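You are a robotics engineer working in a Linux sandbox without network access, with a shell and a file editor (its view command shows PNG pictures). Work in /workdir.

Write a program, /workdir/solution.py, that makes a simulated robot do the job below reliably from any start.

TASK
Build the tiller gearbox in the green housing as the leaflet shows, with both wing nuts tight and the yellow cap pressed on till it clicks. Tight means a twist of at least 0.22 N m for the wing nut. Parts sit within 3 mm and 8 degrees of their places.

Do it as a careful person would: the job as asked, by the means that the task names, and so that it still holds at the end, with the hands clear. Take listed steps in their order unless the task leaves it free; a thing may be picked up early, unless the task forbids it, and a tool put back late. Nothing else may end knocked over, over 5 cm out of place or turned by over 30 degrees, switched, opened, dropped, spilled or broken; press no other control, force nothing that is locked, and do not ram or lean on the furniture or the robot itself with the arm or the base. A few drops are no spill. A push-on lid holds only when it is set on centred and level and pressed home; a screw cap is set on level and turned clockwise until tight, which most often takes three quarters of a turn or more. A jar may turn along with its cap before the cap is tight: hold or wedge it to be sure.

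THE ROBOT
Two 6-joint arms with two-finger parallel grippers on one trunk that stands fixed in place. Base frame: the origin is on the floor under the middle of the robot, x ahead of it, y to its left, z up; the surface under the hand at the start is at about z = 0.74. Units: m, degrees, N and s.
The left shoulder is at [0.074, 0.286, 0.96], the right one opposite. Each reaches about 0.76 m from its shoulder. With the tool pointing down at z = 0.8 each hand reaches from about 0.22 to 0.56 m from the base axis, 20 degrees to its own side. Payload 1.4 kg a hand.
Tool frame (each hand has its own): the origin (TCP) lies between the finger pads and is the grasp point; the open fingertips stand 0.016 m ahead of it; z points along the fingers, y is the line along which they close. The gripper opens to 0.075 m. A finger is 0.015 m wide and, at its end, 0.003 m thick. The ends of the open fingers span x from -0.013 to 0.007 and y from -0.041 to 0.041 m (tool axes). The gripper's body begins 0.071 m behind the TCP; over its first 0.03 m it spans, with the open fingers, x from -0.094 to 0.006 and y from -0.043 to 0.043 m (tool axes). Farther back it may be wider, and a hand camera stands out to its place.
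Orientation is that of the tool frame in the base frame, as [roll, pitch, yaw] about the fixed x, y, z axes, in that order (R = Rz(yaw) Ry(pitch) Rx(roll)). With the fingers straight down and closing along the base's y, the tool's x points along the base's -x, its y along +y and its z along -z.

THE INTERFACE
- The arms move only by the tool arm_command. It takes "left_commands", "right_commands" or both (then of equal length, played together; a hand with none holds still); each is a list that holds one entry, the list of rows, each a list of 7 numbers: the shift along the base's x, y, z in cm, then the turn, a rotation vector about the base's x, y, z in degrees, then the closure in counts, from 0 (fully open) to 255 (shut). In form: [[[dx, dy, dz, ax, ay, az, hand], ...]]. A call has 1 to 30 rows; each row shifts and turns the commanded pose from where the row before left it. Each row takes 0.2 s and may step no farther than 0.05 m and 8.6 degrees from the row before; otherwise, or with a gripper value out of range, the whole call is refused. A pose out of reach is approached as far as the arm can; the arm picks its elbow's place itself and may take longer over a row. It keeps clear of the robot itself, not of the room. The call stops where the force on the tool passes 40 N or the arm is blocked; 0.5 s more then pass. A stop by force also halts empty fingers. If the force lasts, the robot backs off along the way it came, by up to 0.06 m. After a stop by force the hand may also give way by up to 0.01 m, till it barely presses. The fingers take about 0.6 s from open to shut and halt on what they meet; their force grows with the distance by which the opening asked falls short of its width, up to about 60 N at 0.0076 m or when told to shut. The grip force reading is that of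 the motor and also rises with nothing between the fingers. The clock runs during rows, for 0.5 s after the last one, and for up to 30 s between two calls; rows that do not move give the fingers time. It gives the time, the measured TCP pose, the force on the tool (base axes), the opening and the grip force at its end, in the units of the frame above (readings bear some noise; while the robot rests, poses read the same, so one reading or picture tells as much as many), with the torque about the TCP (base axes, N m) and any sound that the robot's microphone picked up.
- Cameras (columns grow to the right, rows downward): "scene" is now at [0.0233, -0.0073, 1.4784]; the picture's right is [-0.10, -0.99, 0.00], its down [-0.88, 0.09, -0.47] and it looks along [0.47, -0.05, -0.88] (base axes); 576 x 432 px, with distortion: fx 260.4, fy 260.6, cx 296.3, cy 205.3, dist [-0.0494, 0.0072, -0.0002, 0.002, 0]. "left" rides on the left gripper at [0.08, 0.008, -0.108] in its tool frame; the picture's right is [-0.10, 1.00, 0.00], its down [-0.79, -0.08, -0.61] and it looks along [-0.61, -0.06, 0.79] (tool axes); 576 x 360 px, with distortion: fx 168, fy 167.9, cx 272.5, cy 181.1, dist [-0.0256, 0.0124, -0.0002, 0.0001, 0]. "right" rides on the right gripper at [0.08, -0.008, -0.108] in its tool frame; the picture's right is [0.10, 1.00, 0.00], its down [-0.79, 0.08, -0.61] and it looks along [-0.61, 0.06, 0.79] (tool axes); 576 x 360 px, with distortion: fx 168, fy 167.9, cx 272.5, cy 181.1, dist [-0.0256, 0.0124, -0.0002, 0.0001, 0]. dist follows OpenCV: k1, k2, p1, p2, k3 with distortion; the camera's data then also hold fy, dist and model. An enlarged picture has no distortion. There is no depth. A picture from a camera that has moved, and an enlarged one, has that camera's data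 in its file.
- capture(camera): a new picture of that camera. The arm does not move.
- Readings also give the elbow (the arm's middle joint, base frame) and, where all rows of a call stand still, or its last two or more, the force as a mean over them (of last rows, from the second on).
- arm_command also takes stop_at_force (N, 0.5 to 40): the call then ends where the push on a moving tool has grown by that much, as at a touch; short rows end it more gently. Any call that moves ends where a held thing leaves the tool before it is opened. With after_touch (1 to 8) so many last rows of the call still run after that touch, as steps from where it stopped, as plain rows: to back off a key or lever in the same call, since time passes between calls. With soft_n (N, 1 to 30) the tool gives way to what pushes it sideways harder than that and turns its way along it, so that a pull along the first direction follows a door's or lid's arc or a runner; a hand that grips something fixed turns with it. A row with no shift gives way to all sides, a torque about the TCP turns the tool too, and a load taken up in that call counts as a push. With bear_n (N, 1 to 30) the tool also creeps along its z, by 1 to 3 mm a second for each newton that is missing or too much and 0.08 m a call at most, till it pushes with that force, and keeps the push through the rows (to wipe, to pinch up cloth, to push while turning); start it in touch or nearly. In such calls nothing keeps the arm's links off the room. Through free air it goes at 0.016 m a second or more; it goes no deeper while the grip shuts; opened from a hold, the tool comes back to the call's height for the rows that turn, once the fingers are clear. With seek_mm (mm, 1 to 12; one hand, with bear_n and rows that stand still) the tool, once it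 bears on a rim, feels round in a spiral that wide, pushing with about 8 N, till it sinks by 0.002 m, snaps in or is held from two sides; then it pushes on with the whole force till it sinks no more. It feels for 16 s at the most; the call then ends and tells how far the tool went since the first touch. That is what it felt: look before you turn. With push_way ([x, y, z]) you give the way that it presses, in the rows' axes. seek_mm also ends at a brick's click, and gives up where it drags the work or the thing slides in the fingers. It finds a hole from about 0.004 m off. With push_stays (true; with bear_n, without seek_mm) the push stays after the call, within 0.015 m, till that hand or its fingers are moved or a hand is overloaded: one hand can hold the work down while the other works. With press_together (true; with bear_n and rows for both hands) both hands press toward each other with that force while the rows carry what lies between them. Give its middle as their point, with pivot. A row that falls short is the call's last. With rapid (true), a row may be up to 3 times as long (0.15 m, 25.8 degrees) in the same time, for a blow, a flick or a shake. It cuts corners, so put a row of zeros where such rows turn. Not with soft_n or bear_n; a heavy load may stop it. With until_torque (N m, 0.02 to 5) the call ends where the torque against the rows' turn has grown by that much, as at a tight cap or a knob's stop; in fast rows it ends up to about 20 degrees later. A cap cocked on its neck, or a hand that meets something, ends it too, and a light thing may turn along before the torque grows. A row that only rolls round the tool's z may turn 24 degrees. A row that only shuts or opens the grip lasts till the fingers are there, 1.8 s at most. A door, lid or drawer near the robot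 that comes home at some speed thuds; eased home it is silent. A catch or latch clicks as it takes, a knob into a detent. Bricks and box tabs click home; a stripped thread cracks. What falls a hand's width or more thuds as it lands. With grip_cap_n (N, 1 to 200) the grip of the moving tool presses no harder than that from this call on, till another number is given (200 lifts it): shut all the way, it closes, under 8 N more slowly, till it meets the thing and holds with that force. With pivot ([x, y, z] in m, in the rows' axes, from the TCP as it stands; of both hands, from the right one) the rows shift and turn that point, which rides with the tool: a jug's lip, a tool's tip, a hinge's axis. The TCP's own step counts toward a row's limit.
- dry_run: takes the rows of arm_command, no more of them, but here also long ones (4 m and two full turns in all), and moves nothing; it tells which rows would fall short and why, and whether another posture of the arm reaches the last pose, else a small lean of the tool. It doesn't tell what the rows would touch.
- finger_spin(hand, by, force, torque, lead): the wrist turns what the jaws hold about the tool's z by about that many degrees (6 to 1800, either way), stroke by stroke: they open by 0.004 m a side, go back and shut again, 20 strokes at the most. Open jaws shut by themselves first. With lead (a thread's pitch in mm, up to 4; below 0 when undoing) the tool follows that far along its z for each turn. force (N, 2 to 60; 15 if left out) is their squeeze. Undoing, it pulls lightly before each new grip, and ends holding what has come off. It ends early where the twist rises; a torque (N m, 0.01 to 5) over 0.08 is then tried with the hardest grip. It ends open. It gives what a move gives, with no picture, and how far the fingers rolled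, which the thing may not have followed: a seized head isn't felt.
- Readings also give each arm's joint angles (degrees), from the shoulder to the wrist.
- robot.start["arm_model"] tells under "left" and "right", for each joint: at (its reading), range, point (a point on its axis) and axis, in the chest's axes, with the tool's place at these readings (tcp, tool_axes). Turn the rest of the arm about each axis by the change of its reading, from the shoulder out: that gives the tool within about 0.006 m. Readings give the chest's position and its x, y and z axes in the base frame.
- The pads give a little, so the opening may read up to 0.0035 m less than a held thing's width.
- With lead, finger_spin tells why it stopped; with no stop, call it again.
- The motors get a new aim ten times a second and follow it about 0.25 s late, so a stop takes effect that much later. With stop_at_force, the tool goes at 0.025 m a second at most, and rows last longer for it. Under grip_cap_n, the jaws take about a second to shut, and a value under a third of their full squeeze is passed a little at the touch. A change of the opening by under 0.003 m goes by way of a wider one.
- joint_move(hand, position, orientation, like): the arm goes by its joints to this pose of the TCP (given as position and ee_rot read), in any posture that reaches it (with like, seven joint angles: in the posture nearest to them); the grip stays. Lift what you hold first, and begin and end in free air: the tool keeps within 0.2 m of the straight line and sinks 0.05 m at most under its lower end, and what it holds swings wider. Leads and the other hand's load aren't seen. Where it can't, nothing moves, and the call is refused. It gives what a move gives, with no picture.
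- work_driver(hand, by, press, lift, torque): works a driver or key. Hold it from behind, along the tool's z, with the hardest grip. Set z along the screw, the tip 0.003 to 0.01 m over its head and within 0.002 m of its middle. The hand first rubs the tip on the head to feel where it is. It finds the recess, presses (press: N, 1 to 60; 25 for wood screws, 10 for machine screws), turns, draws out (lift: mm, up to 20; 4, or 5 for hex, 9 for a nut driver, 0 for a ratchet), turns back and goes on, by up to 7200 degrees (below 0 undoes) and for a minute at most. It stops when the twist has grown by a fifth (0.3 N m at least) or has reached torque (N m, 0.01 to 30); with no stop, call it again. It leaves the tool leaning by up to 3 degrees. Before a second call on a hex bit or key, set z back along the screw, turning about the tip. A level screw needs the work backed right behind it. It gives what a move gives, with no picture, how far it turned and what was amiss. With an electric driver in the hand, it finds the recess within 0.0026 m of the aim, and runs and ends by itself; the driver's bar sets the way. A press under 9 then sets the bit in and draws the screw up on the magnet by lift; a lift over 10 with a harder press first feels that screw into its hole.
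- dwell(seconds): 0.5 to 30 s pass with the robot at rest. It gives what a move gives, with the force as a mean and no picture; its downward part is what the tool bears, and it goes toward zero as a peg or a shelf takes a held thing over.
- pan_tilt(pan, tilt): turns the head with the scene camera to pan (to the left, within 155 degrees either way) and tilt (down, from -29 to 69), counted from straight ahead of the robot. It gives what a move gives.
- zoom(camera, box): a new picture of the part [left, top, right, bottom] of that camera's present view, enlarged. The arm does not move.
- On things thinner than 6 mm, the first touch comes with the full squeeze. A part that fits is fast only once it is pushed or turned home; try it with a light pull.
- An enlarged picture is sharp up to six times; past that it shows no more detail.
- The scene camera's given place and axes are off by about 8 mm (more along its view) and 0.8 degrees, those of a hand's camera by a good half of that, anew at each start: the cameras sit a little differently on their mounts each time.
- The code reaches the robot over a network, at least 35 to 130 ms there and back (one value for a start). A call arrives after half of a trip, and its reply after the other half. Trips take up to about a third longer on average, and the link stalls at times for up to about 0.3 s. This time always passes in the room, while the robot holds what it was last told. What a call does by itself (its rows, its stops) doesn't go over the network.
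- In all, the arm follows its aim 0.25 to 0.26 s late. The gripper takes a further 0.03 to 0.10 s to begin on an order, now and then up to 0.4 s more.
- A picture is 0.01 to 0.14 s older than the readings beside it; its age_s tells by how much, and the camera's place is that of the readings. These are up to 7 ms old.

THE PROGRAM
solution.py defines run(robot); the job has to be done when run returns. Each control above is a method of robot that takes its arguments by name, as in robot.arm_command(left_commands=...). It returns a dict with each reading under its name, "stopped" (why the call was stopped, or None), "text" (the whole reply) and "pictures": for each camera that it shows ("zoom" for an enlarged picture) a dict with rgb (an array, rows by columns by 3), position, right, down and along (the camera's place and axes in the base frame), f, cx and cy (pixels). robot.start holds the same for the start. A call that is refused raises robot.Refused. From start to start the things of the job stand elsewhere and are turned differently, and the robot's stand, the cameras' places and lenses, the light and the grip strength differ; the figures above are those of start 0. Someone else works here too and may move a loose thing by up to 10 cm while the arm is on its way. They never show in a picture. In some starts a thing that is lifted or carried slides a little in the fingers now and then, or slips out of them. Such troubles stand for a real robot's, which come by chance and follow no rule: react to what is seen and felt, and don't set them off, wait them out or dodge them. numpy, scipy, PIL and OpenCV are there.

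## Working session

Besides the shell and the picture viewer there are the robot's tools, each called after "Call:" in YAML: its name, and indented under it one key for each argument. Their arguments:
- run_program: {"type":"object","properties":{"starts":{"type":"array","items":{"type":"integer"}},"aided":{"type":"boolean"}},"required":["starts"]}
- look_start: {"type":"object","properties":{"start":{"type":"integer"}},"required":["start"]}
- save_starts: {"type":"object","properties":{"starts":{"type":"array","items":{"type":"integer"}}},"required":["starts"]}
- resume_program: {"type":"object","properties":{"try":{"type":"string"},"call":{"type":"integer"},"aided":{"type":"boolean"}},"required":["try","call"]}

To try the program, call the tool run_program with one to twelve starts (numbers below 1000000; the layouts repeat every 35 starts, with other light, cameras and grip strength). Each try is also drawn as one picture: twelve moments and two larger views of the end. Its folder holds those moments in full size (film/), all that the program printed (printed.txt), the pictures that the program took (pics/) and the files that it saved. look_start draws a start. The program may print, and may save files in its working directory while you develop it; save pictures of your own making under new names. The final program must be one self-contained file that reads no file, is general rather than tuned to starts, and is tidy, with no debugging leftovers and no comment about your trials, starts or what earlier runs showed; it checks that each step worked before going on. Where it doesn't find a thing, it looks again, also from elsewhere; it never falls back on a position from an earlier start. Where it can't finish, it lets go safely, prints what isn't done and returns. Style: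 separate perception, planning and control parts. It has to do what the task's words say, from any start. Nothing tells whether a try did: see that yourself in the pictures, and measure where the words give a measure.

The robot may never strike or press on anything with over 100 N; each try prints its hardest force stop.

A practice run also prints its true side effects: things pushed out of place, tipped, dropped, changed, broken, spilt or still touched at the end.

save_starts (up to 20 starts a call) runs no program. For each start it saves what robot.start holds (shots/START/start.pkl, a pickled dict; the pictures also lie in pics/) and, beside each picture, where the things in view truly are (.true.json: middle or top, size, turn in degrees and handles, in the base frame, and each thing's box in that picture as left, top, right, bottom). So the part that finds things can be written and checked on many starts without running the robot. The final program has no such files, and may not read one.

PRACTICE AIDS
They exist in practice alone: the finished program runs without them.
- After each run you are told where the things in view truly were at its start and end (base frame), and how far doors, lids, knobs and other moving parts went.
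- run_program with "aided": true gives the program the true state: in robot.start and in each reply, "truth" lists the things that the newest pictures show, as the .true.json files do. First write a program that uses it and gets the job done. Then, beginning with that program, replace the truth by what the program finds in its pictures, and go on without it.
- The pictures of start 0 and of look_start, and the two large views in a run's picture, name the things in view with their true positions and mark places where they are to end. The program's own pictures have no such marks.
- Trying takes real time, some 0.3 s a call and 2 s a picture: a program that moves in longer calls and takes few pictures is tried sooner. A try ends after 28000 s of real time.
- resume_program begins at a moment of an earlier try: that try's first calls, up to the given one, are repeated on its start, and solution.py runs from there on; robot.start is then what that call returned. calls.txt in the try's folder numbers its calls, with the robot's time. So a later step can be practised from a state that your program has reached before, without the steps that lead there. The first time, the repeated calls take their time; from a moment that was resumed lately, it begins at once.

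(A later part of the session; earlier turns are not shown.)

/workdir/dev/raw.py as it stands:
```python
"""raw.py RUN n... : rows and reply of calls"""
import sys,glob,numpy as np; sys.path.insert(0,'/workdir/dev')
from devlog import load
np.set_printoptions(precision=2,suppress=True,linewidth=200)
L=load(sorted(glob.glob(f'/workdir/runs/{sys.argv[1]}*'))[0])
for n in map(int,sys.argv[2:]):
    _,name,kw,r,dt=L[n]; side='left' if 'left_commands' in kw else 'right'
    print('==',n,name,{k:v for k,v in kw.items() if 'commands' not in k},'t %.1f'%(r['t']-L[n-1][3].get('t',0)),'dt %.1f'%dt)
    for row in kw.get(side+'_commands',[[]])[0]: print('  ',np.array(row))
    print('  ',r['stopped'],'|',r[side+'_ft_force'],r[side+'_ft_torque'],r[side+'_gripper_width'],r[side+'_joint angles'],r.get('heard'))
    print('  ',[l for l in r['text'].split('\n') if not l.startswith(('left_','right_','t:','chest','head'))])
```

```bash
cd /workdir; python3 dev/raw.py 024_start3 430 | cut -c1-200 | head -5; cat src/d_vision.py
```

```text
== 430 arm_command {'rapid': True, 'until_torque': 0.3} t 804.0 dt 4.2
   [-0.   -0.    0.   -0.    0.   -0.13 85.  ]
   [  0.   0.   0.   0.   0.   0. 255.]
   [ -0.1   -0.02  -0.36  -0.14   0.71 -18.1  255.  ]
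   [ -0.1    0.01   0.01  -0.14   0.69 -18.1  255.  ]


# ======================================================================================
# Perception: fitting shapes to pictures
# ======================================================================================

class View:
    """An undistorted picture, the pose of its camera and its edges."""

    BINS = 8

    def __init__(self, picture, camera_pose=None):
        self.rgb = np.ascontiguousarray(picture["rgb"], np.uint8)
        self.f, self.centre = picture["f"], np.array([picture["cx"], picture["cy"]])
        self.size = np.array(self.rgb.shape[1::-1])
        self.pose = stated_pose(picture) if camera_pose is None else camera_pose
        self.smooth = cv2.GaussianBlur(self.rgb.astype(np.float32), (0, 0), 0.9)
        tone = np.sqrt(self.smooth * (110 / max(np.median(self.smooth), 50)) + 12) * 22
        self.gx = cv2.Sobel(tone, cv2.CV_32F, 1, 0, scale=1 / 8)
        self.gy = cv2.Sobel(tone, cv2.CV_32F, 0, 1, scale=1 / 8)
        self.blockers = []
        self._maps = {}

    def reduced(self, factor):
        """The same view with fewer pixels."""
        if factor < 1.3:
            return self
        if ("reduced", factor) not in self._maps:
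            rgb = cv2.resize(self.rgb, None, fx=1 / factor, fy=1 / factor, interpolation=cv2.INTER_AREA)
            cx, cy = (self.centre + 0.5) / factor - 0.5
            self._maps["reduced", factor] = View(dict(rgb=rgb, f=self.f / factor, cx=cx, cy=cy), self.pose)
        small = self._maps["reduced", factor]
        small.pose, small.blockers = self.pose, self.blockers
        return small

    @property
    def eye(self):
        return self.pose[:3, 3]

    def project(self, points):
        p = apply(inv(self.pose), points)
        return p[..., :2] / np.maximum(p[..., 2:], 1e-3) * self.f + self.centre

    def rays(self, pixels):
        d = (np.asarray(pixels, float) - self.centre) / self.f
        return np.concatenate([d, np.ones(d.shape[:-1] + (1,))], -1) @ self.pose[:3, :3].T

    def on_level(self, pixels, z):
        rays = self.rays(pixels)
        return self.eye + rays * ((z - self.eye[2]) / rays[..., 2:])

    def inside(self, pixels, margin=3):
        return np.all((pixels > margin) & (pixels < self.size - 1 - margin), axis=-1)

    def scale_at(self, point):
        """Pixels per metre."""
        return self.f / max(apply(inv(self.pose), point)[2], 0.02)

    def sees(self, points, but=None):
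        """Which points lie in the picture and behind none of the known things."""
        seen = self.inside(self.project(points)) & (apply(inv(self.pose), points)[:, 2] > 0.02)
        if not seen.any():
            return seen
        middle = points.mean(0)
        spread, sight = np.linalg.norm(points - middle, axis=1).max(), self.eye - middle
        for shape, T in self.blockers:
            offset = apply(T, shape.middle) - middle
            aside = np.linalg.norm(offset - sight * np.clip(offset @ sight / (sight @ sight), 0, 1))
            if T is not but and aside < spread + shape.reach and seen.any():
                back = inv(T)
                seen[seen] = ~shape.hides(apply(back, points[seen]), apply(back, self.eye))
        return seen

    def edges_of(self, shape, T, but=None, hidden=True):
        """Edge points of a posed shape, their pixels and normals; with hidden, less those behind other things."""
        points, tangents = shape.edges(apply(inv(T), self.eye))
        points, tangents = apply(T, points), tangents @ T[:3, :3].T
        seen = self.sees(points, but) if hidden else np.ones(len(points), bool)
        points, tangents = points[seen], tangents[seen]
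        pixels = self.project(points)
        along = self.project(points + tangents * 0.1 * MM) - pixels
        along /= np.maximum(np.linalg.norm(along, axis=1, keepdims=True), 1e-9)
        return points, pixels, np.c_[-along[:, 1], along[:, 0]]

    def colours(self, pixels):
        p = np.asarray(pixels, np.float32).reshape(-1, 1, 2)
        return cv2.remap(self.smooth, p, None, cv2.INTER_LINEAR, borderMode=cv2.BORDER_REPLICATE)[:, 0]

    def edge_candidates(self, pixels, normals, span, keep=4):
        """Offsets along each normal at which an edge runs the right way, and how clear each one is."""
        offsets = np.arange(-span - 1, span + 2)
        tangents = np.c_[normals[:, 1], -normals[:, 0]]
        line = pixels[:, None] + offsets[None, :, None] * normals[:, None]
        gx = gy = 0
        for side in (-1.5, 0, 1.5):
            where = (line + side * tangents[:, None]).astype(np.float32)
            gx = gx + cv2.remap(self.gx, where, None, cv2.INTER_LINEAR) / 3
            gy = gy + cv2.remap(self.gy, where, None, cv2.INTER_LINEAR) / 3
        nx, ny = normals[:, 0, None, None], normals[:, 1, None, None]
        across = np.linalg.norm(gx * nx + gy * ny, axis=2)
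        along = np.linalg.norm(gx * ny - gy * nx, axis=2)
        before, here, after = across[:, :-2], across[:, 1:-1], across[:, 2:]
        peak = (here >= before) & (here > after)
        strength = np.where(peak, np.maximum(here - 1.5 * along[:, 1:-1], 0), 0)
        place = offsets[1:-1] + np.clip(0.5 * (after - before) / np.maximum(2 * here - before - after, 1e-6), -1, 1)
        best = np.argsort(-strength, axis=1)[:, :keep]
        return np.take_along_axis(place, best, 1), clearness(np.take_along_axis(strength, best, 1))

    def edge_map(self):
        """How clear an edge is at each pixel, and the direction across it."""
        if "edges" not in self._maps:
            xx, xy, yy = (self.gx ** 2).sum(2), (self.gx * self.gy).sum(2), (self.gy ** 2).sum(2)
            strength = np.sqrt(np.hypot(xx - yy, 2 * xy))
            ridge = np.maximum(strength - 0.75 * cv2.GaussianBlur(strength, (0, 0), 2.5), 0)
            self._maps["edges"] = clearness(2.5 * ridge), 0.5 * np.arctan2(2 * xy, xx - yy)
        return self._maps["edges"]

    def direction_maps(self, shrink):
        """For each edge direction, how clearly such an edge passes near each pixel of the shrunk picture."""
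        if shrink not in self._maps:
            clear, direction = self.edge_map()
            maps = []
            for k in range(self.BINS):
                agree = np.clip(2 * np.cos(2 * (direction - k * np.pi / self.BINS)) - 0.85, 0, 1)
                spread = cv2.dilate((clear * agree).astype(np.float32), np.ones((2 * (shrink // 2) + 1,) * 2))
                maps.append(cv2.GaussianBlur(spread, (0, 0), 0.55 * shrink)[::shrink, ::shrink])
            maps = np.array(maps)
            self._maps[shrink] = maps - np.array([cv2.blur(m, (11, 11)) for m in maps]) * 0.7
        return self._maps[shrink]

    def shift_scores(self, pixels, normals, span, shrink):
        """How well edge points match at each shift of up to span pixels, in steps of shrink."""
        maps, n = self.direction_maps(shrink), int(np.ceil(span / shrink))
        bins = np.round(np.arctan2(normals[:, 1], normals[:, 0]) / np.pi * self.BINS).astype(int) % self.BINS
        height, width = maps.shape[1:]
        scores = np.zeros((2 * n + 1, 2 * n + 1), np.float32)
        for (u, v), k in zip(np.round(pixels / shrink).astype(int).tolist(), bins.tolist()):
            u0, u1, v0, v1 = max(u - n, 0), min(u + n + 1, width), max(v - n, 0), min(v + n + 1, height)
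            if u0 < u1 and v0 < v1:
                scores[v0 - v + n:v1 - v + n, u0 - u + n:u1 - u + n] += maps[k, v0:v1, u0:u1]
        return scores / max(len(pixels), 12)


def stated_pose(picture):
    u, _, vt = np.linalg.svd(np.c_[picture["right"], picture["down"], picture["along"]])
    return pose(picture["position"], u @ vt)


def clearness(strength):
    """Edge strength squashed to 0..1, with grain and wood pattern near 0."""
    excess = np.maximum(strength - 1.2, 0)
    return excess / (excess + 2.5)


class Fit:
    """A pose found in pictures, the share of the expected edges that were there, and its covariance."""

    def __init__(self, T, score=0.0, count=0, doubt=np.eye(6)):
        self.T, self.score, self.count, self.doubt = T, score, count, doubt


def freedom(shift_mm, turn_degrees):
    """Expected error of a guessed pose: three shifts and three turns about the frame's axes."""
    return np.r_[np.broadcast_to(shift_mm, 3) * MM, np.radians(np.broadcast_to(turn_degrees, 3))]


def refine(views, shape, T, sigma, spans=(6, 3, 2), guess=None, but=None):
    """Move a posed shape until its edges lie on edges of the pictures; sigma ties it to the guess."""
    guess = T if guess is None else guess
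    tie = np.diag(1 / sigma ** 2)
    score, count, information = 0.0, 0, tie
    for span in spans:
        middle = apply(T, shape.middle)
        rows, places, clears = [], [], []
        for view in views:
            points, pixels, normals = view.edges_of(shape, T, but)
            if len(points):
                place, clear = view.edge_candidates(pixels, normals, span)
                p = apply(inv(view.pose), points)
                slope = np.c_[normals, -(normals * p[:, :2]).sum(1) / p[:, 2]] * view.f / p[:, 2:]
                slope = slope @ view.pose[:3, :3].T
                rows.append(np.c_[slope, np.cross(points - middle, slope)])
                places.append(place)
                clears.append(clear)
        if sum(map(len, rows)) < 10:
            return Fit(T)
        J, place, clear = np.vstack(rows), np.vstack(places), np.vstack(clears)
        off = np.r_[middle - apply(guess, shape.middle), rotvec(T[:3, :3] @ guess[:3, :3].T)]
        step, index = np.zeros(6), np.arange(len(J))
        for width in np.geomspace(span * 0.7, max(span * 0.3, 0.8), 6):
            miss = place - (J @ step)[:, None]
            weights = clear / (1 + (miss / width) ** 2) ** 2
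            best = weights.argmax(1)
            weight = weights[index, best] * 0.5 / width ** 2
            information = J.T @ (J * weight[:, None]) + tie
            step = np.linalg.solve(information, J.T @ (weight * place[index, best]) - tie @ off)
        miss = place - (J @ step)[:, None]
        score, count = float(np.mean(np.max(clear * np.exp(-(miss / 1.3) ** 2), axis=1))), len(J)
        T = shifted(turned_about(T, middle, rot(step[3:])), step[:3])
    return Fit(T, score, count, 16 * np.linalg.inv(information))


def shift_guesses(view, shape, T, within, keep=3, normal=None, most=250):
    """The best placements of a shape shifted by up to `within` in a plane, square to the view if none is given."""
    points, pixels, normals = view.edges_of(shape, T, hidden=False)
    if len(points) < 10:
        return []
    middle = points.mean(0)
    scale = view.scale_at(middle)
    shrink = int(np.clip(round(scale * 0.7 * MM), 1, 4))
    thin = max(1, len(points) // most)
    scores = view.shift_scores(pixels[::thin], normals[::thin], within * scale, shrink)
    peaks = np.argwhere(scores == ndimage.maximum_filter(scores, 5))
    peaks = peaks[np.argsort(-scores[tuple(peaks.T)])[:keep]]
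    normal = unit(middle - view.eye) if normal is None else normal
    guesses = []
    for v, u in peaks:
        ray = view.rays(view.project(middle) + (np.array([u, v]) - len(scores) // 2) * shrink)
        target = view.eye + ray * ((middle - view.eye) @ normal) / (ray @ normal)
        guesses.append((float(scores[v, u]), shifted(T, target - middle)))
    return guesses


def locate(view, shape, guesses, within, sigma, keep=3, normal=None, but=None):
    """Search a picture for a shape round some guessed poses and return the best fit."""
    found = [g for T in guesses for g in shift_guesses(view, shape, T, within, keep, normal)]
    fits = [refine([view], shape, T, sigma, but=but) for _, T in sorted(found, key=lambda g: -g[0])[:keep]]
    return max(fits, key=lambda fit: fit.score * min(fit.count, 40), default=Fit(guesses[0]))
```

```bash
cd /workdir; cat src/e_scene.py
```

```text
# ======================================================================================
# Perception: what lies where
# ======================================================================================

class Thing:
    """Something on the bench. Parts have a kind; `seat` is set once a part is built in."""

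    def __init__(self, shape, T, kind=None, score=1.0):
        self.shape, self.T, self.kind, self.score = shape, T, kind, score
        self.seat = None

    @property
    def middle(self):
        return apply(self.T, self.shape.middle)

    @property
    def tilt(self):
        return angle_between(self.T[:3, 2], UP)

    def box(self, margin=0.0):
        """The lowest and the highest corner of an upright box round the thing."""
        half = np.abs(self.T[:3, :3]) @ np.r_[self.shape.extent, (self.shape.top - self.shape.bottom) / 2] + margin
        return self.middle - half, self.middle + half


def clearance(points, things, room=0.0, enough=0.012, floor=TABLE_Z):
    """How far each set of points stays from the table and from things, less the room each point needs."""
    least, reach = np.minimum(points[..., 2] - floor - room, enough), enough + np.max(room)
    x, y, z = flat = np.ascontiguousarray(np.moveaxis(points, -1, 0))
    span = flat.reshape(3, -1).min(1, initial=9), flat.reshape(3, -1).max(1, initial=-9)
    for thing in things:
        low, high = thing.box(reach)
        if (low < span[1]).all() and (high > span[0]).all():
            near = np.nonzero((z < high[2]) & (x > low[0]) & (x < high[0]) & (y > low[1]) & (y < high[1]))
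            distance = thing.shape.distance(apply(inv(thing.T), points[near]), reach)
            least[near] = np.minimum(least[near], distance - np.broadcast_to(room, least.shape)[near])
    return least.min(-1)


def yellowness(view, outline, percentile):
    """How much yellower than the table the pixels inside an outline are."""
    mask = np.zeros(view.rgb.shape[:2], np.uint8)
    cv2.fillConvexPoly(mask, cv2.convexHull(np.round(outline).astype(np.int32)), 1)
    if not mask.any():
        return 0.0
    inside, whole = (np.log((rgb[..., 1] + 2) / (rgb[..., 2] + 2)) for rgb in (view.smooth[mask > 0], view.smooth[::8, ::8]))
    return np.percentile(inside, percentile) - np.median(whole)


def seeds(view, things):
    """Pixels at which something shows that is none of the known things, each with its strength."""
    scale = view.scale_at(view.on_level(view.size / 2, TABLE_Z)) * MM
    small = view.reduced(round(scale / 1.6, 1))
    scale *= small.f / view.f
    free = np.ones(small.rgb.shape[:2], np.uint8)
    for thing in things:
        for u, v in small.edges_of(thing.shape, thing.T, thing.T)[1]:
            cv2.circle(free, (round(u), round(v)), round(2.5 * scale), 0, -1)
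        for s in thing.shape.solids:
            if not s.half.any() or thing.shape in (COVER.shape, LEAFLET):
                rims = np.vstack([s.rim(s.r + 2 * MM, z, 5 * MM)[0] for z in (s.z0, s.z1)])
                cv2.fillConvexPoly(free, cv2.convexHull(small.project(apply(thing.T, rims)).astype(np.int32)), 0)
    for shape, T in view.blockers:
        if isinstance(shape, Gripper):
            for points in shape.corners:
                cv2.fillConvexPoly(free, cv2.convexHull(small.project(apply(T, points)).astype(np.int32)), 0)
    free = cv2.erode(free, np.ones((3, 3)))
    xx, xy, yy = (cv2.GaussianBlur((a * b).sum(2) * free, (0, 0), 4 * scale)
                  for a, b in ((small.gx, small.gx), (small.gx, small.gy), (small.gy, small.gy)))
    corner = np.sqrt(np.maximum(xx + yy - np.hypot(xx - yy, 2 * xy), 0) / 2)
    peaks = np.argwhere((corner == ndimage.maximum_filter(corner, round(22 * scale))) & (corner > 3.3))
    return [(corner[v, u], (np.array([u, v]) + 0.5) * view.f / small.f - 0.5) for v, u in peaks]


def attitudes(kind, tilt):
    """The orientations to try for a part whose axis leans by tilt."""
    level = tilt in (0, 180)
    step = np.degrees((4.5 if kind.plain is kind.shape else 8) * MM / kind.shape.reach)
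    headings = [0] if level else np.arange(0, 180 if kind is DOWEL and tilt == 90 else 360, step)
    spins = [0] if kind.period < 90 else np.arange(0, kind.period, step) if level else (0, 90)
    return [turn(UP, a) @ turn([0, 1, 0], tilt) @ turn(UP, spin) for a in headings for spin in spins]


def fit_part(views, kind, T, sigma, but=None, spans=(4, 3, 2)):
    """Refine a part's pose; a gear is tried at several turns of its teeth."""
    spins = np.arange(3) * kind.period / 3 if kind.plain is not kind.shape else [0]
    return max((refine(views, kind.shape, T @ pose(rotation=turn(UP, spin)), sigma, spans, but=but) for spin in spins),
               key=lambda fit: fit.score)


def find_part(view, kind, guesses, within, sigma, but=None, keep=3, normal=UP):
    """Search a picture for a part round guessed poses: first in a coarse copy, then in full detail."""
    scale = view.scale_at(guesses[0][:3, 3]) * MM
    small = view.reduced(round(scale / (1.9 if kind.plain is kind.shape else 0.75), 1))
    fit = locate(small, kind.plain, guesses, within, sigma, keep, normal, but)
    if small is view or fit.score < 0.25:
        return fit
    return fit_part([view], kind, fit.T, sigma, but, (int(np.clip(1.5 * view.f / small.f, 4, 8)), 3, 2))


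def follow_part(view, kind, T, within, sigma):
    """Find a part that is at or near a known pose, and try it nearer and farther along the line of sight."""
    fit = fit_part([view], kind, T, sigma, spans=(8, 5, 3, 2))
    if fit.score < 0.58:
        fit = max(fit, find_part(view, kind, [T], within, sigma), key=lambda f: f.score)
    sight = unit(apply(fit.T, kind.shape.middle) - view.eye)
    others = [refine([view], kind.shape, shifted(fit.T, sight * d * MM), sigma, (2, 2), fit.T) for d in (-2.5, 2.5)]
    return max([fit] + others, key=lambda f: f.score)


def small_wheel(view, T):
    """The double gear's pose, turned so that it tells how the teeth of its small wheel stand."""
    fits = [refine([view], DOUBLE_TOP, T @ spun(spin), freedom((0.5, 0.5, 0.5), (1, 1, 6)), (4, 3, 2))
            for spin in np.arange(6) * 60 / 14]
    LOG("small wheel", [round(f.score, 2) for f in fits], fits[0].count)
    return max(fits, key=lambda f: f.score).T


class Bench:
    """All that is known to be on the bench."""

    FLAT = freedom((10, 10, 0.2), (0.1, 0.1, 3))

    def __init__(self, housing):
        self.housing = Thing(HOUSING, housing)
        self.fixed, self.parts, self.failures = [self.housing], [], []
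        self.walls = [Thing(shape, housing @ pose(at)) for shape, at in
                      ((SIDE_WALL, (0.76, 0, 0)), (BACK_WALL, (0, 0.54, 0)), (STOCK, (0, 0.385, 0)))]

    @property
    def things(self):
        return self.fixed + self.parts

    @property
    def loose(self):
        return [part for part in self.parts if not part.seat]

    def assembly(self):
        """The housing with all that is built into it, in the housing's frame."""
        built = [(part.kind, inv(self.housing.T) @ part.T) for part in self.parts if part.seat]
        return Group([(HOUSING, np.eye(4))] + [(kind.shape, T) for kind, T in built if kind in (GASKET, COVER)],
                     [(kind.shape, T) for kind, T in built if kind not in (GASKET, COVER)])

    def missing(self, kind):
        return kind.count - sum(part.kind is kind for part in self.parts)

    def forget(self, part):
        """Drop a part that was not where it was thought to be; what is seen there again is trusted less."""
        if part in self.parts:
            self.parts.remove(part)
            self.failures.append(part.middle)

    def filled(self, seat):
        return any(part.seat is seat for part in self.parts)

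    def furnish(self, view, but=()):
        """Tell a view what may hide things in it."""
        view.blockers = [b for b in view.blockers if isinstance(b[0], Gripper)]
        view.blockers += [(thing.shape, thing.T) for thing in self.things if thing not in but]
        return view

    def on_bench(self, point):
        x, y = apply(inv(self.housing.T), point)[:2]
        return -0.56 < x < 0.62 and -0.3 < y < 0.28 and point[0] > (0.14 if abs(point[1]) < 0.44 else 0.21)

    def hiding_places(self, spots, thorough):
        """Where to look from close by: at some spots, behind the housing and the robot's edge, and then all over."""
        behind = list(apply(self.housing.T, [(x, 0.07, 0.01) for x in (-0.07, 0.07)]))
        rows = [(x, y, TABLE_Z) for x in ((0.2, 0.37, 0.54, 0.68) if thorough else (0.2,)) for y in np.arange(0.25, -0.6, -0.2)]
        places = []
        for point in spots[:1] + behind + spots[1:5] + list(np.array(rows)):
            if all(np.linalg.norm(point - other) > 0.07 for other in places):
                places.append(point)
        return places

    def rested(self, kind, T, view):
        """The pose slid along the line of sight until the part rests on something; None if it cannot be there."""
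        points = apply(T, kind.skin)
        sight = view.eye - points.mean(0)
        for height in np.arange(0, 80, 1.5) * MM:
            shift = sight / sight[2] * (TABLE_Z + height - points[:, 2].min())
            if clearance(points + shift, self.things) > -1.2 * MM and view.sees(points + shift + 2 * MM * unit(sight)).mean() > 0.25:
                return shifted(T, shift)
        return None

    def try_seed(self, view, kind, pixel, tilt):
        """The part of one kind that best explains a spot in a picture, or None."""
        square = pixel + np.array([(1, 0), (0, 1), (-1, 0), (0, -1)]) * 0.014 * view.scale_at(view.on_level(pixel, TABLE_Z))
        if kind.yellow and yellowness(view, square, 93) < 0.12:
            return None
        guesses = []
        for R in attitudes(kind, tilt):
            height = -((kind.skin - kind.shape.middle) @ R[2]).min()
            guesses.append(pose(view.on_level(pixel, TABLE_Z + 4 * MM + height) - R @ kind.shape.middle, R))
        lean = 1.5 if tilt in (0, 180) else 10
        sigma = freedom((8, 8, 3), (lean, lean, 10))
        fit = find_part(view, kind, guesses, kind.shape.reach + 3 * MM, sigma)
        T = self.rested(kind, fit.T, view) if fit.score > 0.28 else None
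        if T is None:
            return None
        fit = refine([view], kind.shape, T, sigma / 3, (3, 2))
        pixels = view.edges_of(kind.shape, fit.T)[1]
        if len(pixels) < 10 or not (yellowness(view, pixels, 60) > 0.12 if kind.yellow else yellowness(view, pixels, 60) < 0.3):
            return None
        shown = len(pixels) / len(kind.shape.edges(apply(inv(fit.T), view.eye))[0])
        failures = sum(np.linalg.norm(place - apply(T, kind.shape.middle)) < 0.015 for place in self.failures)
        trust = min(1.0, 0.35 + shown) * (0.92 if tilt else 1) * 0.85 ** failures
        return Thing(kind.shape, T, kind, fit.score * trust)

    def open_seeds(self, views):
        """The unexplained spots on the bench, strongest first, each in the picture that shows it best."""
        found = []
        for view in views:
            for strength, pixel in seeds(self.furnish(view), self.things):
                point = view.on_level(pixel, TABLE_Z + 0.02)
                offsets = [np.abs(v.project(point) / v.size - 0.5).max() for v in views]
                if self.on_bench(point) and np.abs(pixel / view.size - 0.5).max() < max(min(offsets) + 0.01, 0.3):
                    found.append((strength, view, pixel))
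        return [seed[1:] for seed in sorted(found, key=lambda seed: -seed[0])]

    def add(self, part, share):
        """Take a part for real if it scores that share of a sure find, is still missing, and is not one that is known."""
        if part.score > share * part.kind.sure and self.missing(part.kind) > 0:
            if all(np.linalg.norm(other.middle - part.middle) > 0.009 for other in self.parts if other.kind is not GASKET):
                if clearance(apply(part.T, part.kind.skin), self.parts, floor=0) > -2.5 * MM:
                    self.parts.append(part)
        return part in self.parts

    def detect(self, views):
        """Add the small parts that the pictures clearly show, upright ones first; returns those that they may show."""
        doubtful = []
        for upright in (True, False):
            for view, pixel in self.open_seeds(views):
                spot = view.on_level(pixel, TABLE_Z + 0.012)
                if any(clearance(spot[None], [part], floor=0) < 4 * MM for part in self.loose if part.kind in SMALL_KINDS):
                    continue
                found = [self.try_seed(self.furnish(view), kind, pixel, tilt) for kind in SMALL_KINDS
                         if self.missing(kind) > 0 for tilt in ((0,) if upright else kind.tilts)]
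                found = sorted(filter(None, found), key=lambda part: -part.score / part.kind.sure)
                if found and not self.add(found[0], 1):
                    doubtful += found
        return sorted(doubtful, key=lambda part: -part.score / part.kind.sure)

    def detect_large(self, views, kind):
        """Add the cover or the gasket: it is looked for beside the rack first, and then all over the pictures."""
        near = apply(self.housing.T, (-0.3, -0.12 if kind is GASKET else 0.12, 0.017 if kind is GASKET else 0))
        searches = [(views[0], near, 0.13)] + [(view, view.on_level(view.size / 2, near[2]), 0.33) for view in views]
        for view, point, within in searches:
            self.furnish(view)
            fit = locate(view, kind.shape, [pose(point, R) for R in attitudes(kind, 0)], within,
                         freedom((10, 10, 2), (4, 4, 5)), keep=4, normal=UP)
            flipped = refine([view], kind.shape, fit.T @ spun(180), freedom((10, 10, 2), (4, 4, 5)))
            fit = max(fit, flipped, key=lambda f: f.score)
            T = self.rested(kind, fit.T, view) if fit.score > 0.5 and fit.count > 200 else None
            if T is not None and np.linalg.norm(T[:2, 3] - self.housing.T[:2, 3]) > 0.01:
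                return self.parts.append(Thing(kind.shape, T, kind, fit.score))


class Survey:
    """Finds out with the scene camera what is on the bench."""

    TILES = [(x, y, TABLE_Z + 0.01) for x in (0.25, 0.44, 0.65) for y in (0.44, 0.21, -0.02, -0.25, -0.48)]

    def __init__(self, head):
        self.head = head
        self.bench = bench = Bench(self.find_housing())
        housing, (left, right) = bench.housing.T, self.wide_views()
        for shape, view, at in ((BOARD, right, (0.286, -0.015, 0)), (RACK, left, (-0.3, -0.12, 0))):
            fit = locate(view, shape, [housing @ pose(at) @ spun(a) for a in (-3, 0, 3)], 0.12, bench.FLAT, normal=UP)
            bench.fixed += [Thing(shape, fit.T)] if fit.score > 0.3 else []
        leaning = pose(rotation=turn([1, 0, 0], 62)) @ pose((0, 0.148, 0))
        guesses = [housing @ pose((0, 0.24, 0), turn(UP, a)) @ leaning for a in range(-12, 13, 2)]
        view = head.look(apply(housing, (0, 0.25, 0.1)), 0.42)
        fit = locate(view, LEAFLET, guesses, 0.25, freedom((10, 10, 1), (2, 2, 3)), normal=UP)
        LOG("housing", housing[:3, 3], "%.1f" % heading(housing[:3, 0]), "leaflet %.2f" % fit.score, apply(inv(housing), fit.T[:3, 3]), len(bench.fixed))
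        bench.fixed += [Thing(LEAFLET, fit.T if fit.score > 0.5 else guesses[6]), Thing(ROBOT, pose(TABLE_Z * UP))]

    def find_housing(self):
        for y in (0, 0.2, -0.2):
            middle = np.array([0.43, y, TABLE_Z])
            guesses = [pose(middle, turn(UP, a - 90)) for a in (-8, -4, 0, 4, 8)]
            fit = locate(self.head.look(middle, 0.3), HOUSING, guesses, 0.2, freedom(10, 2), normal=UP)
            fit = refine([self.head.look(fit.T[:3, 3] + 0.02 * UP, 0.15)], HOUSING, fit.T, freedom(10, 2), (10, 6, 3, 2))
            if fit.score > 0.5:
                return self.head.level(fit.T)
        raise Trouble("the housing is not in sight")

    def wide_views(self):
        return [self.head.look(apply(self.bench.housing.T, (x, 0, 0.01)), 0.36) for x in (-0.25, 0.25)]

    def look_round(self):
        """Find the loose parts anew; returns doubtful finds, and spots that nothing explains."""
        bench = self.bench
        before, bench.parts = bench.loose, [part for part in bench.parts if part.seat]
        wide = self.wide_views() if bench.missing(COVER) else []
        for kind in (GASKET, COVER):
            if bench.missing(kind):
                bench.detect_large(wide, kind)
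        tiles = [self.head.look(point, 0.16) for point in self.TILES]
        doubtful = bench.detect(tiles)
        for part in before + doubtful:
            bench.add(part, 0.88)
        return doubtful, [view.on_level(pixel, TABLE_Z + 0.01) for view, pixel in bench.open_seeds(tiles)]
```

```bash
cd /workdir; cat src/g_planner.py; cat src/a_geometry.py
```

```text
# ======================================================================================
# Planning: grips and ways
# ======================================================================================

SPINS, PITCHES = np.arange(0, 360, 15.0), np.arange(-180, 180, 5.0)
BACK_OFF, LIFT, NUT_OPENING = 0.035, 0.03, 0.05
LONG_STROKE, SHORT_STROKE = 195, 120


@functools.lru_cache(None)
def probes(opening_mm):
    return Gripper(opening_mm * MM).probes()


def hand_room(tools, opening, things, enough=0.012):
    """How far the hand stays from things at each pose."""
    points, room = probes(round(opening / MM))
    gripper, robot = points[:, 0] < 0.01, Thing(ROBOT_MARGIN, pose(TABLE_Z * UP))
    return np.minimum(clearance(spread(tools, points), things, room, enough),
                      clearance(spread(tools, points[gripper][::2]), [robot], room[gripper][::2], enough))


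@functools.lru_cache(None)
def own_costs(kind, hold):
    """For each pitch, the cost of a hold: high at the pads' edge, infinite where the fingers strike the part."""
    grips = hold.grips((hold.spins or (90,))[:1], PITCHES)[0]
    room = kind.shape.distance(spread(grips, probes(round(hold.opening / MM - 4))[0])).min(-1)
    x, _, z = np.moveaxis(spread(np.linalg.inv(grips), hold.line) / MM, -1, 0)
    inside = np.min([FRONT_X - x, TIP_Z - z, (x - np.interp(-z, -FINGER[:, 0], FINGER[:, 1])) / 1.37], axis=0).max(-1)
    costs = hold.cost + (np.maximum(5.5 - inside, 0) / 1.2) ** 2 * (kind is not GASKET)
    return np.where((room > 0.6 * MM) & (PITCHES >= hold.pitches[0]) & (PITCHES <= hold.pitches[1]), costs, np.inf)


def on_table(kind, R, spot):
    """The pose of a part that touches the table with its middle over a spot."""
    height = -((kind.skin - kind.shape.middle) @ R[2]).min()
    return pose(np.r_[spot[:2], TABLE_Z + height] - R @ kind.shape.middle, R)


def come_to_rest(kind, T):
    """How a part will lie after it is let go on the table."""
    tilt = min((0, *kind.tilts), key=lambda tilt: abs(tilt - angle_between(T[:3, 2], UP)))
    axis = turn(UP, heading(T[:3, 2])) @ turn([0, 1, 0], tilt) @ UP
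    return on_table(kind, swing(T[:3, 2], axis) @ T[:3, :3], apply(T, kind.shape.middle))


class Transfer:
    """One way to move a part: the arm, the hold, the grip in the part's frame and the part's pose at the end.

    stroke: by how many degrees the hand can turn the part clockwise from there. seat: None if it goes to the table.
    """

    def __init__(self, part, arm, hold, grip, goal, cost, stroke):
        self.part, self.arm, self.hold, self.grip, self.goal = part, arm, hold, grip, goal
        self.cost, self.stroke, self.seat = cost, stroke, None


class Planner:
    """Chooses grips and ways that the arms can reach and that keep clear of all on the bench."""

    def __init__(self, bench, arms):
        self.bench, self.arms = bench, arms
        self.whim, self.dice, self.rated = 0.0, np.random.default_rng(0), {}

    def others(self, part):
        return [thing for thing in self.bench.things + self.bench.walls if thing is not part]

    def rate(self, part, tools, opening, rise, drop=0.0, wanted=True):
        """The cost, for each arm, of holding a part with the tool at each pose and rising with it.

        A random share of `whim` is added, so that a step that has failed is tried in another way.
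        """
        lean = np.degrees(np.arccos(np.clip(-tools[..., 2, 2], -1, 1)))
        chosen = (lean < 66) & wanted
        tools, costs = tools[chosen], np.full((len(self.arms), *lean.shape), np.inf)
        poses = np.array([tools, backed(tools, BACK_OFF), raised(tools, rise)])
        slack = np.array([arm.kinematics.slack(arm.solve(poses)).min(0) for arm in self.arms])
        rated = np.where(slack > 2.5, (np.maximum(20 - slack, 0) / 11) ** 2 + 2 * np.maximum(5 - slack, 0), np.inf)
        reached = np.isfinite(rated).any(0)
        room = hand_room(raised(poses[:, reached], drop), opening, self.others(part), 0.008).min(0) / MM
        rated[:, reached] += np.where(room > -1.5, 3 / (room.clip(0) + 1) + 5 * np.maximum(0.6 - room, 0), np.inf)
        costs[:, chosen] = rated + (lean[chosen] / 28) ** 2 + self.whim * self.dice.random(rated.shape) ** 0.3
        return costs

    def rate_spins(self, part, hold, goal, opening, rise, drop):
        """The costs of holding a part at its goal for all spins and pitches, remembered while one move is planned."""
        key = (part, *hold.at, *hold.pad, goal.tobytes(), opening)
        if key not in self.rated:
            self.rated[key] = self.rate(part, goal @ hold.grips(SPINS, PITCHES), opening, rise, drop)
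        return self.rated[key]

    def transfers(self, part, T, goals, rise=LIFT, drop=0.0, any_spin=False, stroke=0):
        """For each goal that can be reached, the cheapest way to take a part there from the pose T.

        With any_spin the part may end turned about its axis. With a stroke, the open hand must be able to turn that far.
        """
        best = {}
        for hold in HOLDS[part.kind]:
            if hold.cost and any(plan.cost < 3 + hold.cost for plan in best.values()):
                break
            # The first spin keeps the fingers level on a leaning part.
            spins = hold.spins or SPINS + (heading(T[2, :2]) if abs(T[2, 2]) < 0.99 else 0)
            grips, opening, own = hold.grips(spins, PITCHES), hold.opening, own_costs(part.kind, hold)
            picks = self.rate(part, T @ grips, opening, LIFT, wanted=np.isfinite(own)) + own
            free = any_spin and hold.axes[2, 2] == 1
            for k, goal in enumerate(goals if np.isfinite(picks).any() else ()):
                if free:
                    places = self.rate_spins(part, hold, goal, NUT_OPENING if stroke else opening, rise, drop)
                    places = np.max([np.roll(places, n, axis=1) for n in range(stroke // 15 + 1)], axis=0)
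                    totals = picks[:, :, None] + places[:, None]
                else:
                    totals = (picks + self.rate(part, goal @ grips, opening, rise, drop, np.isfinite(picks).any(0)))[:, :, None]
                arm, first, last, pitch = np.unravel_index(totals.argmin(), totals.shape)
                if totals.min() < (best[k].cost if k in best else np.inf):
                    end = goal @ spun(SPINS[last] - spins[first]) if free else goal
                    best[k] = Transfer(part, self.arms[arm], hold, grips[first, pitch], end, totals.min(), stroke)
        return sorted(best.values(), key=lambda plan: plan.cost)

    def to_seat(self, part, T, seat):
        """The best way to take a part from the pose T straight to its seat, or None."""
        goals = [self.bench.housing.T @ seat.T @ spun(spin) for spin in seat.spins or (0,)]
        plans = [plan for stroke in ((LONG_STROKE, SHORT_STROKE) if seat.kind is NUT else (0,))
                 for plan in self.transfers(part, T, goals, seat.travel + 0.012, seat.drop, seat.spins is None, stroke)]
        for plan in plans:
            plan.seat, plan.cost = seat, plan.cost + 2 * (plan.stroke == SHORT_STROKE)
        return min(plans, key=lambda plan: plan.cost, default=None)

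    def free_spots(self, part):
        """A few roomy places on the table that both arms, or one of them, reach with ease."""
        grid = apply(self.bench.housing.T, [(x, y, 0.005) for x in np.arange(-0.45, 0.46, 0.02) for y in np.arange(-0.18, 0.15, 0.02)])
        room = clearance(grid[:, None], self.others(part), enough=0.15, floor=0) - part.shape.extent.min()
        crowding = np.where((room > 0.014) & (grid[:, 0] > 0.2), 0.06 / room.clip(0.01), np.inf)
        strain = np.array([((np.linalg.norm((grid - arm.kinematics.base)[:, :2], axis=1) - 0.33) / 0.1) ** 2 for arm in self.arms])
        spots = []
        for costs in (strain.max(0), *strain, strain.max(0)):
            costs = costs + crowding + sum(9.0 * (np.linalg.norm(grid - spot, axis=1) < 0.07) for spot in spots)
            spots += [grid[costs.argmin()]] if np.isfinite(costs.min()) else []
        return spots

    def to_table(self, part, R, any_spin):
        """Ways to put a part down on a free spot, with the attitude R turned to any heading."""
        kind, level = part.kind, abs(R[2, 2]) > 0.99
        headings = [0] if level and any_spin else np.arange(0, 360, 30)
        goals = [on_table(kind, turn(UP, angle) @ R, spot) for spot in self.free_spots(part) for angle in headings]
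        goals = [T for T in goals if clearance(apply(T, kind.skin), self.others(part), floor=0) > 0.008]
        return self.transfers(part, part.T, goals, any_spin=any_spin)

    def steps_aside(self, part):
        """Ways to put a part down so that it is easier to take: upright, else on its side, else as it lies."""
        kind = part.kind
        if part.tilt < 30:
            yield self.to_table(part, np.eye(3), kind.period < 90)
        if 8 < part.tilt < 130:
            yield self.to_table(part, np.eye(3), True)
        if part.tilt > 130:
            yield self.to_table(part, turn([0, 1, 0], 100), True)
        if part.tilt > 30:
            yield self.to_table(part, come_to_rest(kind, part.T)[:3, :3], False)

    def by_way_of_table(self, part, seat):
        """The best first step for a part that has to be put down on its way, with the cost of the whole way."""
        best = None
        for rank, steps in enumerate(self.steps_aside(part)):
            for step in steps[:30]:
                if best and step.cost + 4 > best.cost:
                    break
                then = self.to_seat(part, come_to_rest(part.kind, step.goal), seat)
                step.cost += 2 + then.cost if then else 50 + 20 * rank
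                best = step if not best or step.cost < best.cost else best
                if then and then.cost < 4:
                    return best
        return best

    def next_move(self, seat):
        """What to move next so that a seat gets filled: its part, or else something that is in that part's way."""
        parts, self.rated = [part for part in self.bench.loose if part.kind is seat.kind], {}
        plans = list(filter(None, (self.to_seat(part, part.T, seat) for part in parts)))
        if all(plan.cost > 9 for plan in plans) and seat.kind is not GASKET:
            plans += filter(None, (self.by_way_of_table(part, seat) for part in parts))
        for part in parts if not plans else ():
            for other in self.bench.loose:
                if other.kind not in (seat.kind, GASKET) and clearance(part.middle[None], [other], enough=0.06, floor=0) < 0.06:
                    plans += next(filter(None, self.steps_aside(other)), [])[:1]
        if not plans:
            raise Trouble("no hand can take the " + seat.kind.name + " to its place")
        return min(plans, key=lambda plan: plan.cost)

    def resting_place(self, arm, part, held, source):
        """Where a part can be put down as it sits in the hand: where it came from, or on a free spot."""
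        kind, angles = part.kind, np.arange(0, 360, 30)
        tilt = 0 if kind.plain is kind.shape else kind.tilts[0]
        goals = [on_table(kind, turn(UP, a) @ turn([0, 1, 0], tilt) @ turn(UP, spin), spot)
                 for spot in self.free_spots(part) for a in angles for spin in (angles if tilt else [0])]
        goals = [T for T in goals if clearance(apply(T, kind.skin), self.others(part), floor=0) > 0.008]
        if kind in (GASKET, COVER) or not goals:
            return source
        costs = self.rate(part, np.array(goals) @ inv(held), arm.opening + 8 * MM, LIFT, 2 * MM)[self.arms.index(arm)]
        return goals[costs.argmin()] if np.isfinite(costs.min()) else source

    def viewpoints(self, point, distance):
        """Tool poses from which a hand's camera looks down on a point past the fingers, and their costs for each arm."""
        sight, mount = turn([0, 1, 0], -16) @ UP, self.arms[0].mount[:3, 3]
        rotations = [tool_rotation(yaw, pitch) for yaw in np.arange(0, 360, 30) for pitch in (-15, 0, 15, 30)]
        tools = np.array([pose(point - R @ (distance * sight + mount), R) for R in rotations])
        return tools, self.rate(None, tools, 0.075, 0) + [(angle_between(R @ sight, -UP) / 15) ** 2 for R in rotations]

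    def lookout(self, point):
        """An arm, and a pose from which it overlooks the table round a point; None if there is none."""
        tools, costs = self.viewpoints(point, 0.29)
        arm, k = np.unravel_index(costs.argmin(), costs.shape)
        return (self.arms[arm], tools[k]) if np.isfinite(costs.min()) else None

    def vantage(self, arm, point):
        """A pose from which an arm sees a point close by, and from another side than now."""
        tools, costs = self.viewpoints(point, 0.2)
        turned = np.array([angle_between(T[:3, 0], arm.T[:3, 0]) for T in tools])
        return tools[(costs[self.arms.index(arm)] + 20 * (turned < 45) + 2 * self.dice.random(len(tools))).argmin()]

    def opening(self, part, tool, hold):
        """The widest useful opening with which the fingers get round a hold."""
        narrow = hand_room(tool, hold.opening, self.others(part), 0.003)
        for opening in np.arange(hold.width + 18 * MM, hold.opening, -4 * MM):
            if hand_room(tool, opening, self.others(part), 0.003) > narrow - 0.3 * MM:
                return opening
        return hold.opening

    def lifted(self, arm, T, z):
        """Joint angles for the pose T brought up to a height, and drawn toward the shoulder if need be."""
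        T = raised(T, max(z - T[2, 3], 0))
        inward = unit((arm.kinematics.base - T[:3, 3]) * [1, 1, 0])
        options = arm.solve(np.array([shifted(T, inward * d) for d in np.arange(0, 0.15, 0.01)]))
        return options[np.argmax(np.minimum(arm.kinematics.slack(options), 5))]

    def route(self, arm, goal, opening, part=None, held=None):
        """Poses that lead the tool to a goal: up, across by the joints, and down. `held` is the part's pose in the hand."""
        start = arm.T
        things = self.others(part)
        best = None
        for z in min(start[2, 3], goal[2, 3]) + np.arange(0, 0.26, 0.02):
            ends = np.array([self.lifted(arm, T, z) for T in (start, goal)])
            if np.isnan(ends).any():
                continue
            rows = 1 + int(max(np.degrees(np.abs(ends[1] - ends[0])).max() / 6, gap(*arm.true_pose(ends))[0] / 0.03))
            across = arm.true_pose(np.linspace(*ends, 3 * rows + 1))
            room = hand_room(across, opening, things, 0.016).min()
            if held is not None:
                room = min(room, clearance(spread(across @ held, part.kind.skin), things, enough=0.016).min())
            if best is None or room > best[0] + MM:
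                best = room, across
            if room > 0.015:
                break
        if best is None or best[0] < 0.002:
            raise Trouble("there is no clear way")
        return [*best[1][::3], goal]
"""Assemble the tiller gearbox with a two-armed robot.

The program has five parts: geometry, the shapes of the things, perception, planning and control.
Lengths are in metres and poses are 4 x 4 matrices, unless a name says otherwise.
"""
import functools
import itertools

import cv2
import numpy as np
from scipy import ndimage
from scipy.spatial import ConvexHull
from scipy.spatial.transform import Rotation


class Trouble(Exception):
    """A step did not go as planned; the message says how."""


class Lost(Trouble):
    """A part is not where it was thought to be."""


# ======================================================================================
# Geometry
# ======================================================================================

MM = 0.001
TABLE_Z = 0.74
UP = np.array([0.0, 0.0, 1.0])


def unit(v):
    return np.asarray(v, float) / max(np.linalg.norm(v), 1e-12)


def pose(position=(0, 0, 0), rotation=None):
    T = np.eye(4)
    T[:3, 3] = position
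    if rotation is not None:
        T[:3, :3] = rotation
    return T


def rot(vector):
    """Rotation matrix of a rotation vector in radians."""
    return cv2.Rodrigues(np.asarray(vector, float))[0]


def turn(axis, degrees):
    return rot(unit(axis) * np.radians(degrees))


def rotvec(R):
    return Rotation.from_matrix(R).as_rotvec()


def inv(T):
    return pose(-T[:3, :3].T @ T[:3, 3], T[:3, :3].T)


def apply(T, points):
    return np.asarray(points, float) @ T[:3, :3].T + T[:3, 3]


def shifted(T, shift):
    return pose(T[:3, 3] + shift, T[:3, :3])


def turned_about(T, point, R):
    """The pose T after the rotation R about a point."""
    return pose(point + R @ (T[:3, 3] - point), R @ T[:3, :3])


def swing(a, b):
    """The smallest rotation that takes direction a to direction b."""
    a, b = unit(a), unit(b)
    axis = np.cross(a, b)
    if np.linalg.norm(axis) < 1e-9:
        axis = np.cross(a, [1.0, 0, 0] if abs(a[0]) < 0.9 else [0, 1.0, 0])
    return rot(unit(axis) * np.arccos(np.clip(a @ b, -1, 1)))


def angle_between(a, b):
    return np.degrees(np.arccos(np.clip(unit(a) @ unit(b), -1, 1)))


def heading(v):
    return np.degrees(np.arctan2(v[1], v[0]))


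def wrap(degrees, period=360.0):
    return (degrees + period / 2) % period - period / 2


def difference(A, B):
    """The shift and the rotation vector that take pose B to pose A."""
    return np.r_[A[:3, 3] - B[:3, 3], rotvec(A[:3, :3] @ B[:3, :3].T)]


def stepped(T, step):
    return pose(T[:3, 3] + step[:3], rot(step[3:]) @ T[:3, :3])


def gap(A, B):
    """Distance and angle (degrees) between two poses."""
    step = difference(A, B)
    return np.linalg.norm(step[:3]), np.degrees(np.linalg.norm(step[3:]))


def blend(A, B, share):
    return stepped(A, share * difference(B, A))


def spun(degrees):
    return pose(rotation=turn(UP, degrees))


def spin_between(T, reference):
    """The turn about its own z that brings a pose nearest to another."""
    R = T[:3, :3].T @ reference[:3, :3]
    return np.degrees(np.arctan2(R[1, 0] - R[0, 1], R[0, 0] + R[1, 1]))


def backed(tools, distance):
    """Tool poses drawn back along the fingers."""
    return tools @ pose((0, 0, -distance))


def raised(poses, height):
    return pose(UP * height) @ poses


def spread(poses, points):
    """The same points at each of several poses."""
    return points @ np.swapaxes(poses[..., :3, :3], -1, -2) + poses[..., None, :3, 3]


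def tool_rotation(yaw, pitch=0.0, side=0.0):
    """Fingers down with the camera behind the heading yaw; pitch swings the fingertips away from the camera."""
    return turn(UP, yaw) @ turn([0, 1, 0], -pitch) @ turn([1, 0, 0], side) @ np.diag([-1.0, 1.0, -1.0])
```

```bash
cd /workdir; head -c 2500 runs/024_start3/calls.txt; echo; ls runs/024_start3/pics | head -8; ls runs/024_start3/pics | wc -l; du -sh runs/024_start3 runs; df -h /workdir | tail -1; cat dev/devlog.py; cat dev/brief.py; cat dev/ed.py
```

```text
1 3.1 s arm_command
2 4.2 s dwell
3 4.3 s zoom
4 7.0 s arm_command
5 8.0 s dwell
6 8.1 s zoom
7 9.4 s pan_tilt
8 9.5 s capture
9 9.6 s zoom
10 10.6 s zoom
11 10.9 s zoom
12 11.1 s zoom
13 11.9 s zoom
14 12.7 s zoom
15 12.8 s zoom
16 18.1 s zoom
17 18.3 s zoom
18 18.4 s zoom
19 18.6 s zoom
20 18.7 s zoom
21 18.8 s zoom
22 19.0 s zoom
23 19.1 s zoom
24 19.2 s zoom
25 19.4 s zoom
26 19.5 s zoom
27 19.7 s zoom
28 19.8 s zoom
29 19.9 s zoom
30 20.1 s zoom
31 41.5 s arm_command
32 41.8 s zoom
33 46.2 s arm_command
34 46.3 s zoom
35 49.6 s arm_command
36 49.7 s zoom
37 53.6 s arm_command
38 53.7 s zoom
39 56.8 s arm_command
40 57.8 s arm_command
41 59.2 s arm_command
42 59.3 s zoom
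43 62.2 s arm_command
44 62.3 s zoom
45 62.5 s zoom
46 65.0 s arm_command
47 67.2 s arm_command
48 69.4 s arm_command
49 71.6 s arm_command
50 71.7 s zoom
51 71.9 s zoom
52 73.9 s arm_command
53 75.8 s arm_command
54 77.6 s arm_command
55 79.7 s arm_command
56 79.9 s zoom
57 88.7 s arm_command
58 89.9 s arm_command
59 94.5 s arm_command
60 94.7 s zoom
61 100.4 s arm_command
62 100.5 s zoom
63 103.6 s arm_command
64 103.8 s zoom
65 109.3 s arm_command
66 109.4 s zoom
67 112.6 s arm_command
68 113.6 s arm_command
69 115.0 s arm_command
70 115.0 s zoom
71 119.9 s arm_command
72 120.0 s zoom
73 120.2 s zoom
74 122.8 s arm_command
75 125.0 s arm_command
76 127.2 s arm_command
77 129.4 s arm_command
78 129.5 s zoom
79 129.8 s zoom
80 132.0 s arm_command
81 133.8 s arm_command
82 135.5 s arm_command
83 137.7 s arm_command
84 137.9 s zoom
85 143.8 s arm_command
86 144.0 s zoom
87 145.1 s arm_command
88 145.2 s zoom
89 148.1 s arm_command
90 149.1 s arm_command
91 150.5 s arm_command
92 151.3 s arm_command
93 151.4 s zoom
94 156.2 s arm_command
95 156.3 s zoom
96 156.5 s zoom
97 159.1 s arm_command
98 161.3 s arm_command
99 163.5 s arm_command
100 165.7 s arm_command
101 165.9 s zoom
102 166.2 s zoom
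103 168.4 s arm_command
104 170.2 s arm_command
105 172.0 s arm_command
106 173.8 s arm_command
107 175.9 s arm_command
108 176.1 s zoom
109 181.2 s arm_command
110 181.4 s zoom
111 182.6 s arm_command
112 182.7 s zoom
113 185.7 s arm_command
114 186.7 s arm_command
115 188.0 s arm_command
116 188.1 s zoom
117 192.6 s arm_command
118 192.6 s zoom
119 192.9 s zoom
120 195.5 s arm_command
121 197.7 s arm_command
122 197.9 s zoom
123 198.2 s zoom
124 200.4 s arm_command
125 202.2 s arm_command
126 204.0 s arm_command
127 205.8 s arm_command
128 207.9 s arm_command
129 208.1 s zoom
130 215.5 s arm_comm
000_left.json
000_left.png
000_right.json
000_right.png
000_scene.json
000_scene.png
003_zoom.json
003_zoom.png
364
108M	runs/024_start3
875M	runs
/dev/vda        252G  2.4G   79G   3% /
"""Logging proxy for development runs."""
import pickle, os, time, cv2, numpy as np
class Logged:
    def __init__(s, robot):
        s._r=robot; s.Refused=robot.Refused; s.start=robot.start; s.n=0
        os.makedirs('my',exist_ok=True); s.f=open('log.pkl','wb'); s._save('start',{},robot.start)
    def _save(s,name,kw,r,dt=0):
        q=dict(r); q['pictures']={}
        for c,p in r.get('pictures',{}).items():
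            fn=f'my/{s.n:04d}_{kw.get("camera",c)}.png'
            cv2.imwrite(fn,np.ascontiguousarray(p['rgb'][:,:,::-1]),[cv2.IMWRITE_PNG_COMPRESSION,1])
            q['pictures'][c]={**{k:v for k,v in p.items() if k!='rgb'},'file':fn}
        pickle.dump((s.n,name,kw,q,dt),s.f); s.f.flush()
    def __getattr__(s,name):
        fn=getattr(s._r,name)
        def call(**kw):
            t=time.time(); r=fn(**kw); s.n+=1; s._save(name,kw,r,time.time()-t); return r
        return call
def load(run):
    out=[]
    with open(os.path.join(run,'log.pkl'),'rb') as f:
        while True:
            try: out.append(pickle.load(f))
            except EOFError: break
    return out
def pic(run,entry):
    p=dict(next(iter(entry[3]['pictures'].values())))
    p['rgb']=cv2.imread(os.path.join(run,p['file']))[:,:,::-1].copy(); return p
"""brief.py RUN [first last] : compact log"""
import sys,re,glob
run=sorted(glob.glob(f'/workdir/runs/{sys.argv[1]}*'))[0]; a,b=(map(int,sys.argv[2:4]) if len(sys.argv)>3 else (0,10**9))
last=None; o=''
for l in open(run+'/out.txt'):
    m=re.match(r'\s*(\d+)\s+(\d+)s (.*)',l)
    if not m: o+='\n'+l.rstrip()[:150]; continue
    n=int(m[1]); t=re.sub(r'\s+',' ',m[3]).replace('[ ','[').replace(' ]',']').replace('-0. ','0 ').replace('-0.]','0]').replace('. ',' ')
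    if not a<=n<=b or t.startswith('CHECK'): continue
    if t.startswith('lower'):
        w=t.split(); t=f'v{w[2]}/{w[4]}'+re.search(r'\[.*?\]',t)[0]; o+=' '+t; continue
    if t.startswith('settle'): o+=' ~'+t[7:]; continue
    o+=f'\n{n} '+(f'{m[2]}s ' if t.startswith('PLAN') else '')+t
print(o)
def sub(fn,a,b,n=1):
    fn='/workdir/'+fn; s=open(fn).read(); assert a in s,(fn,a); open(fn,'w').write(s.replace(a,b,n))
def between(fn,a,b,new):
    """replace from the start of a up to (not including) b; b=None: to the end"""
    fn='/workdir/'+fn; s=open(fn).read(); i=s.index(a); j=len(s) if b is None else s.index(b,i+1); open(fn,'w').write(s[:i]+new+s[j:])
```

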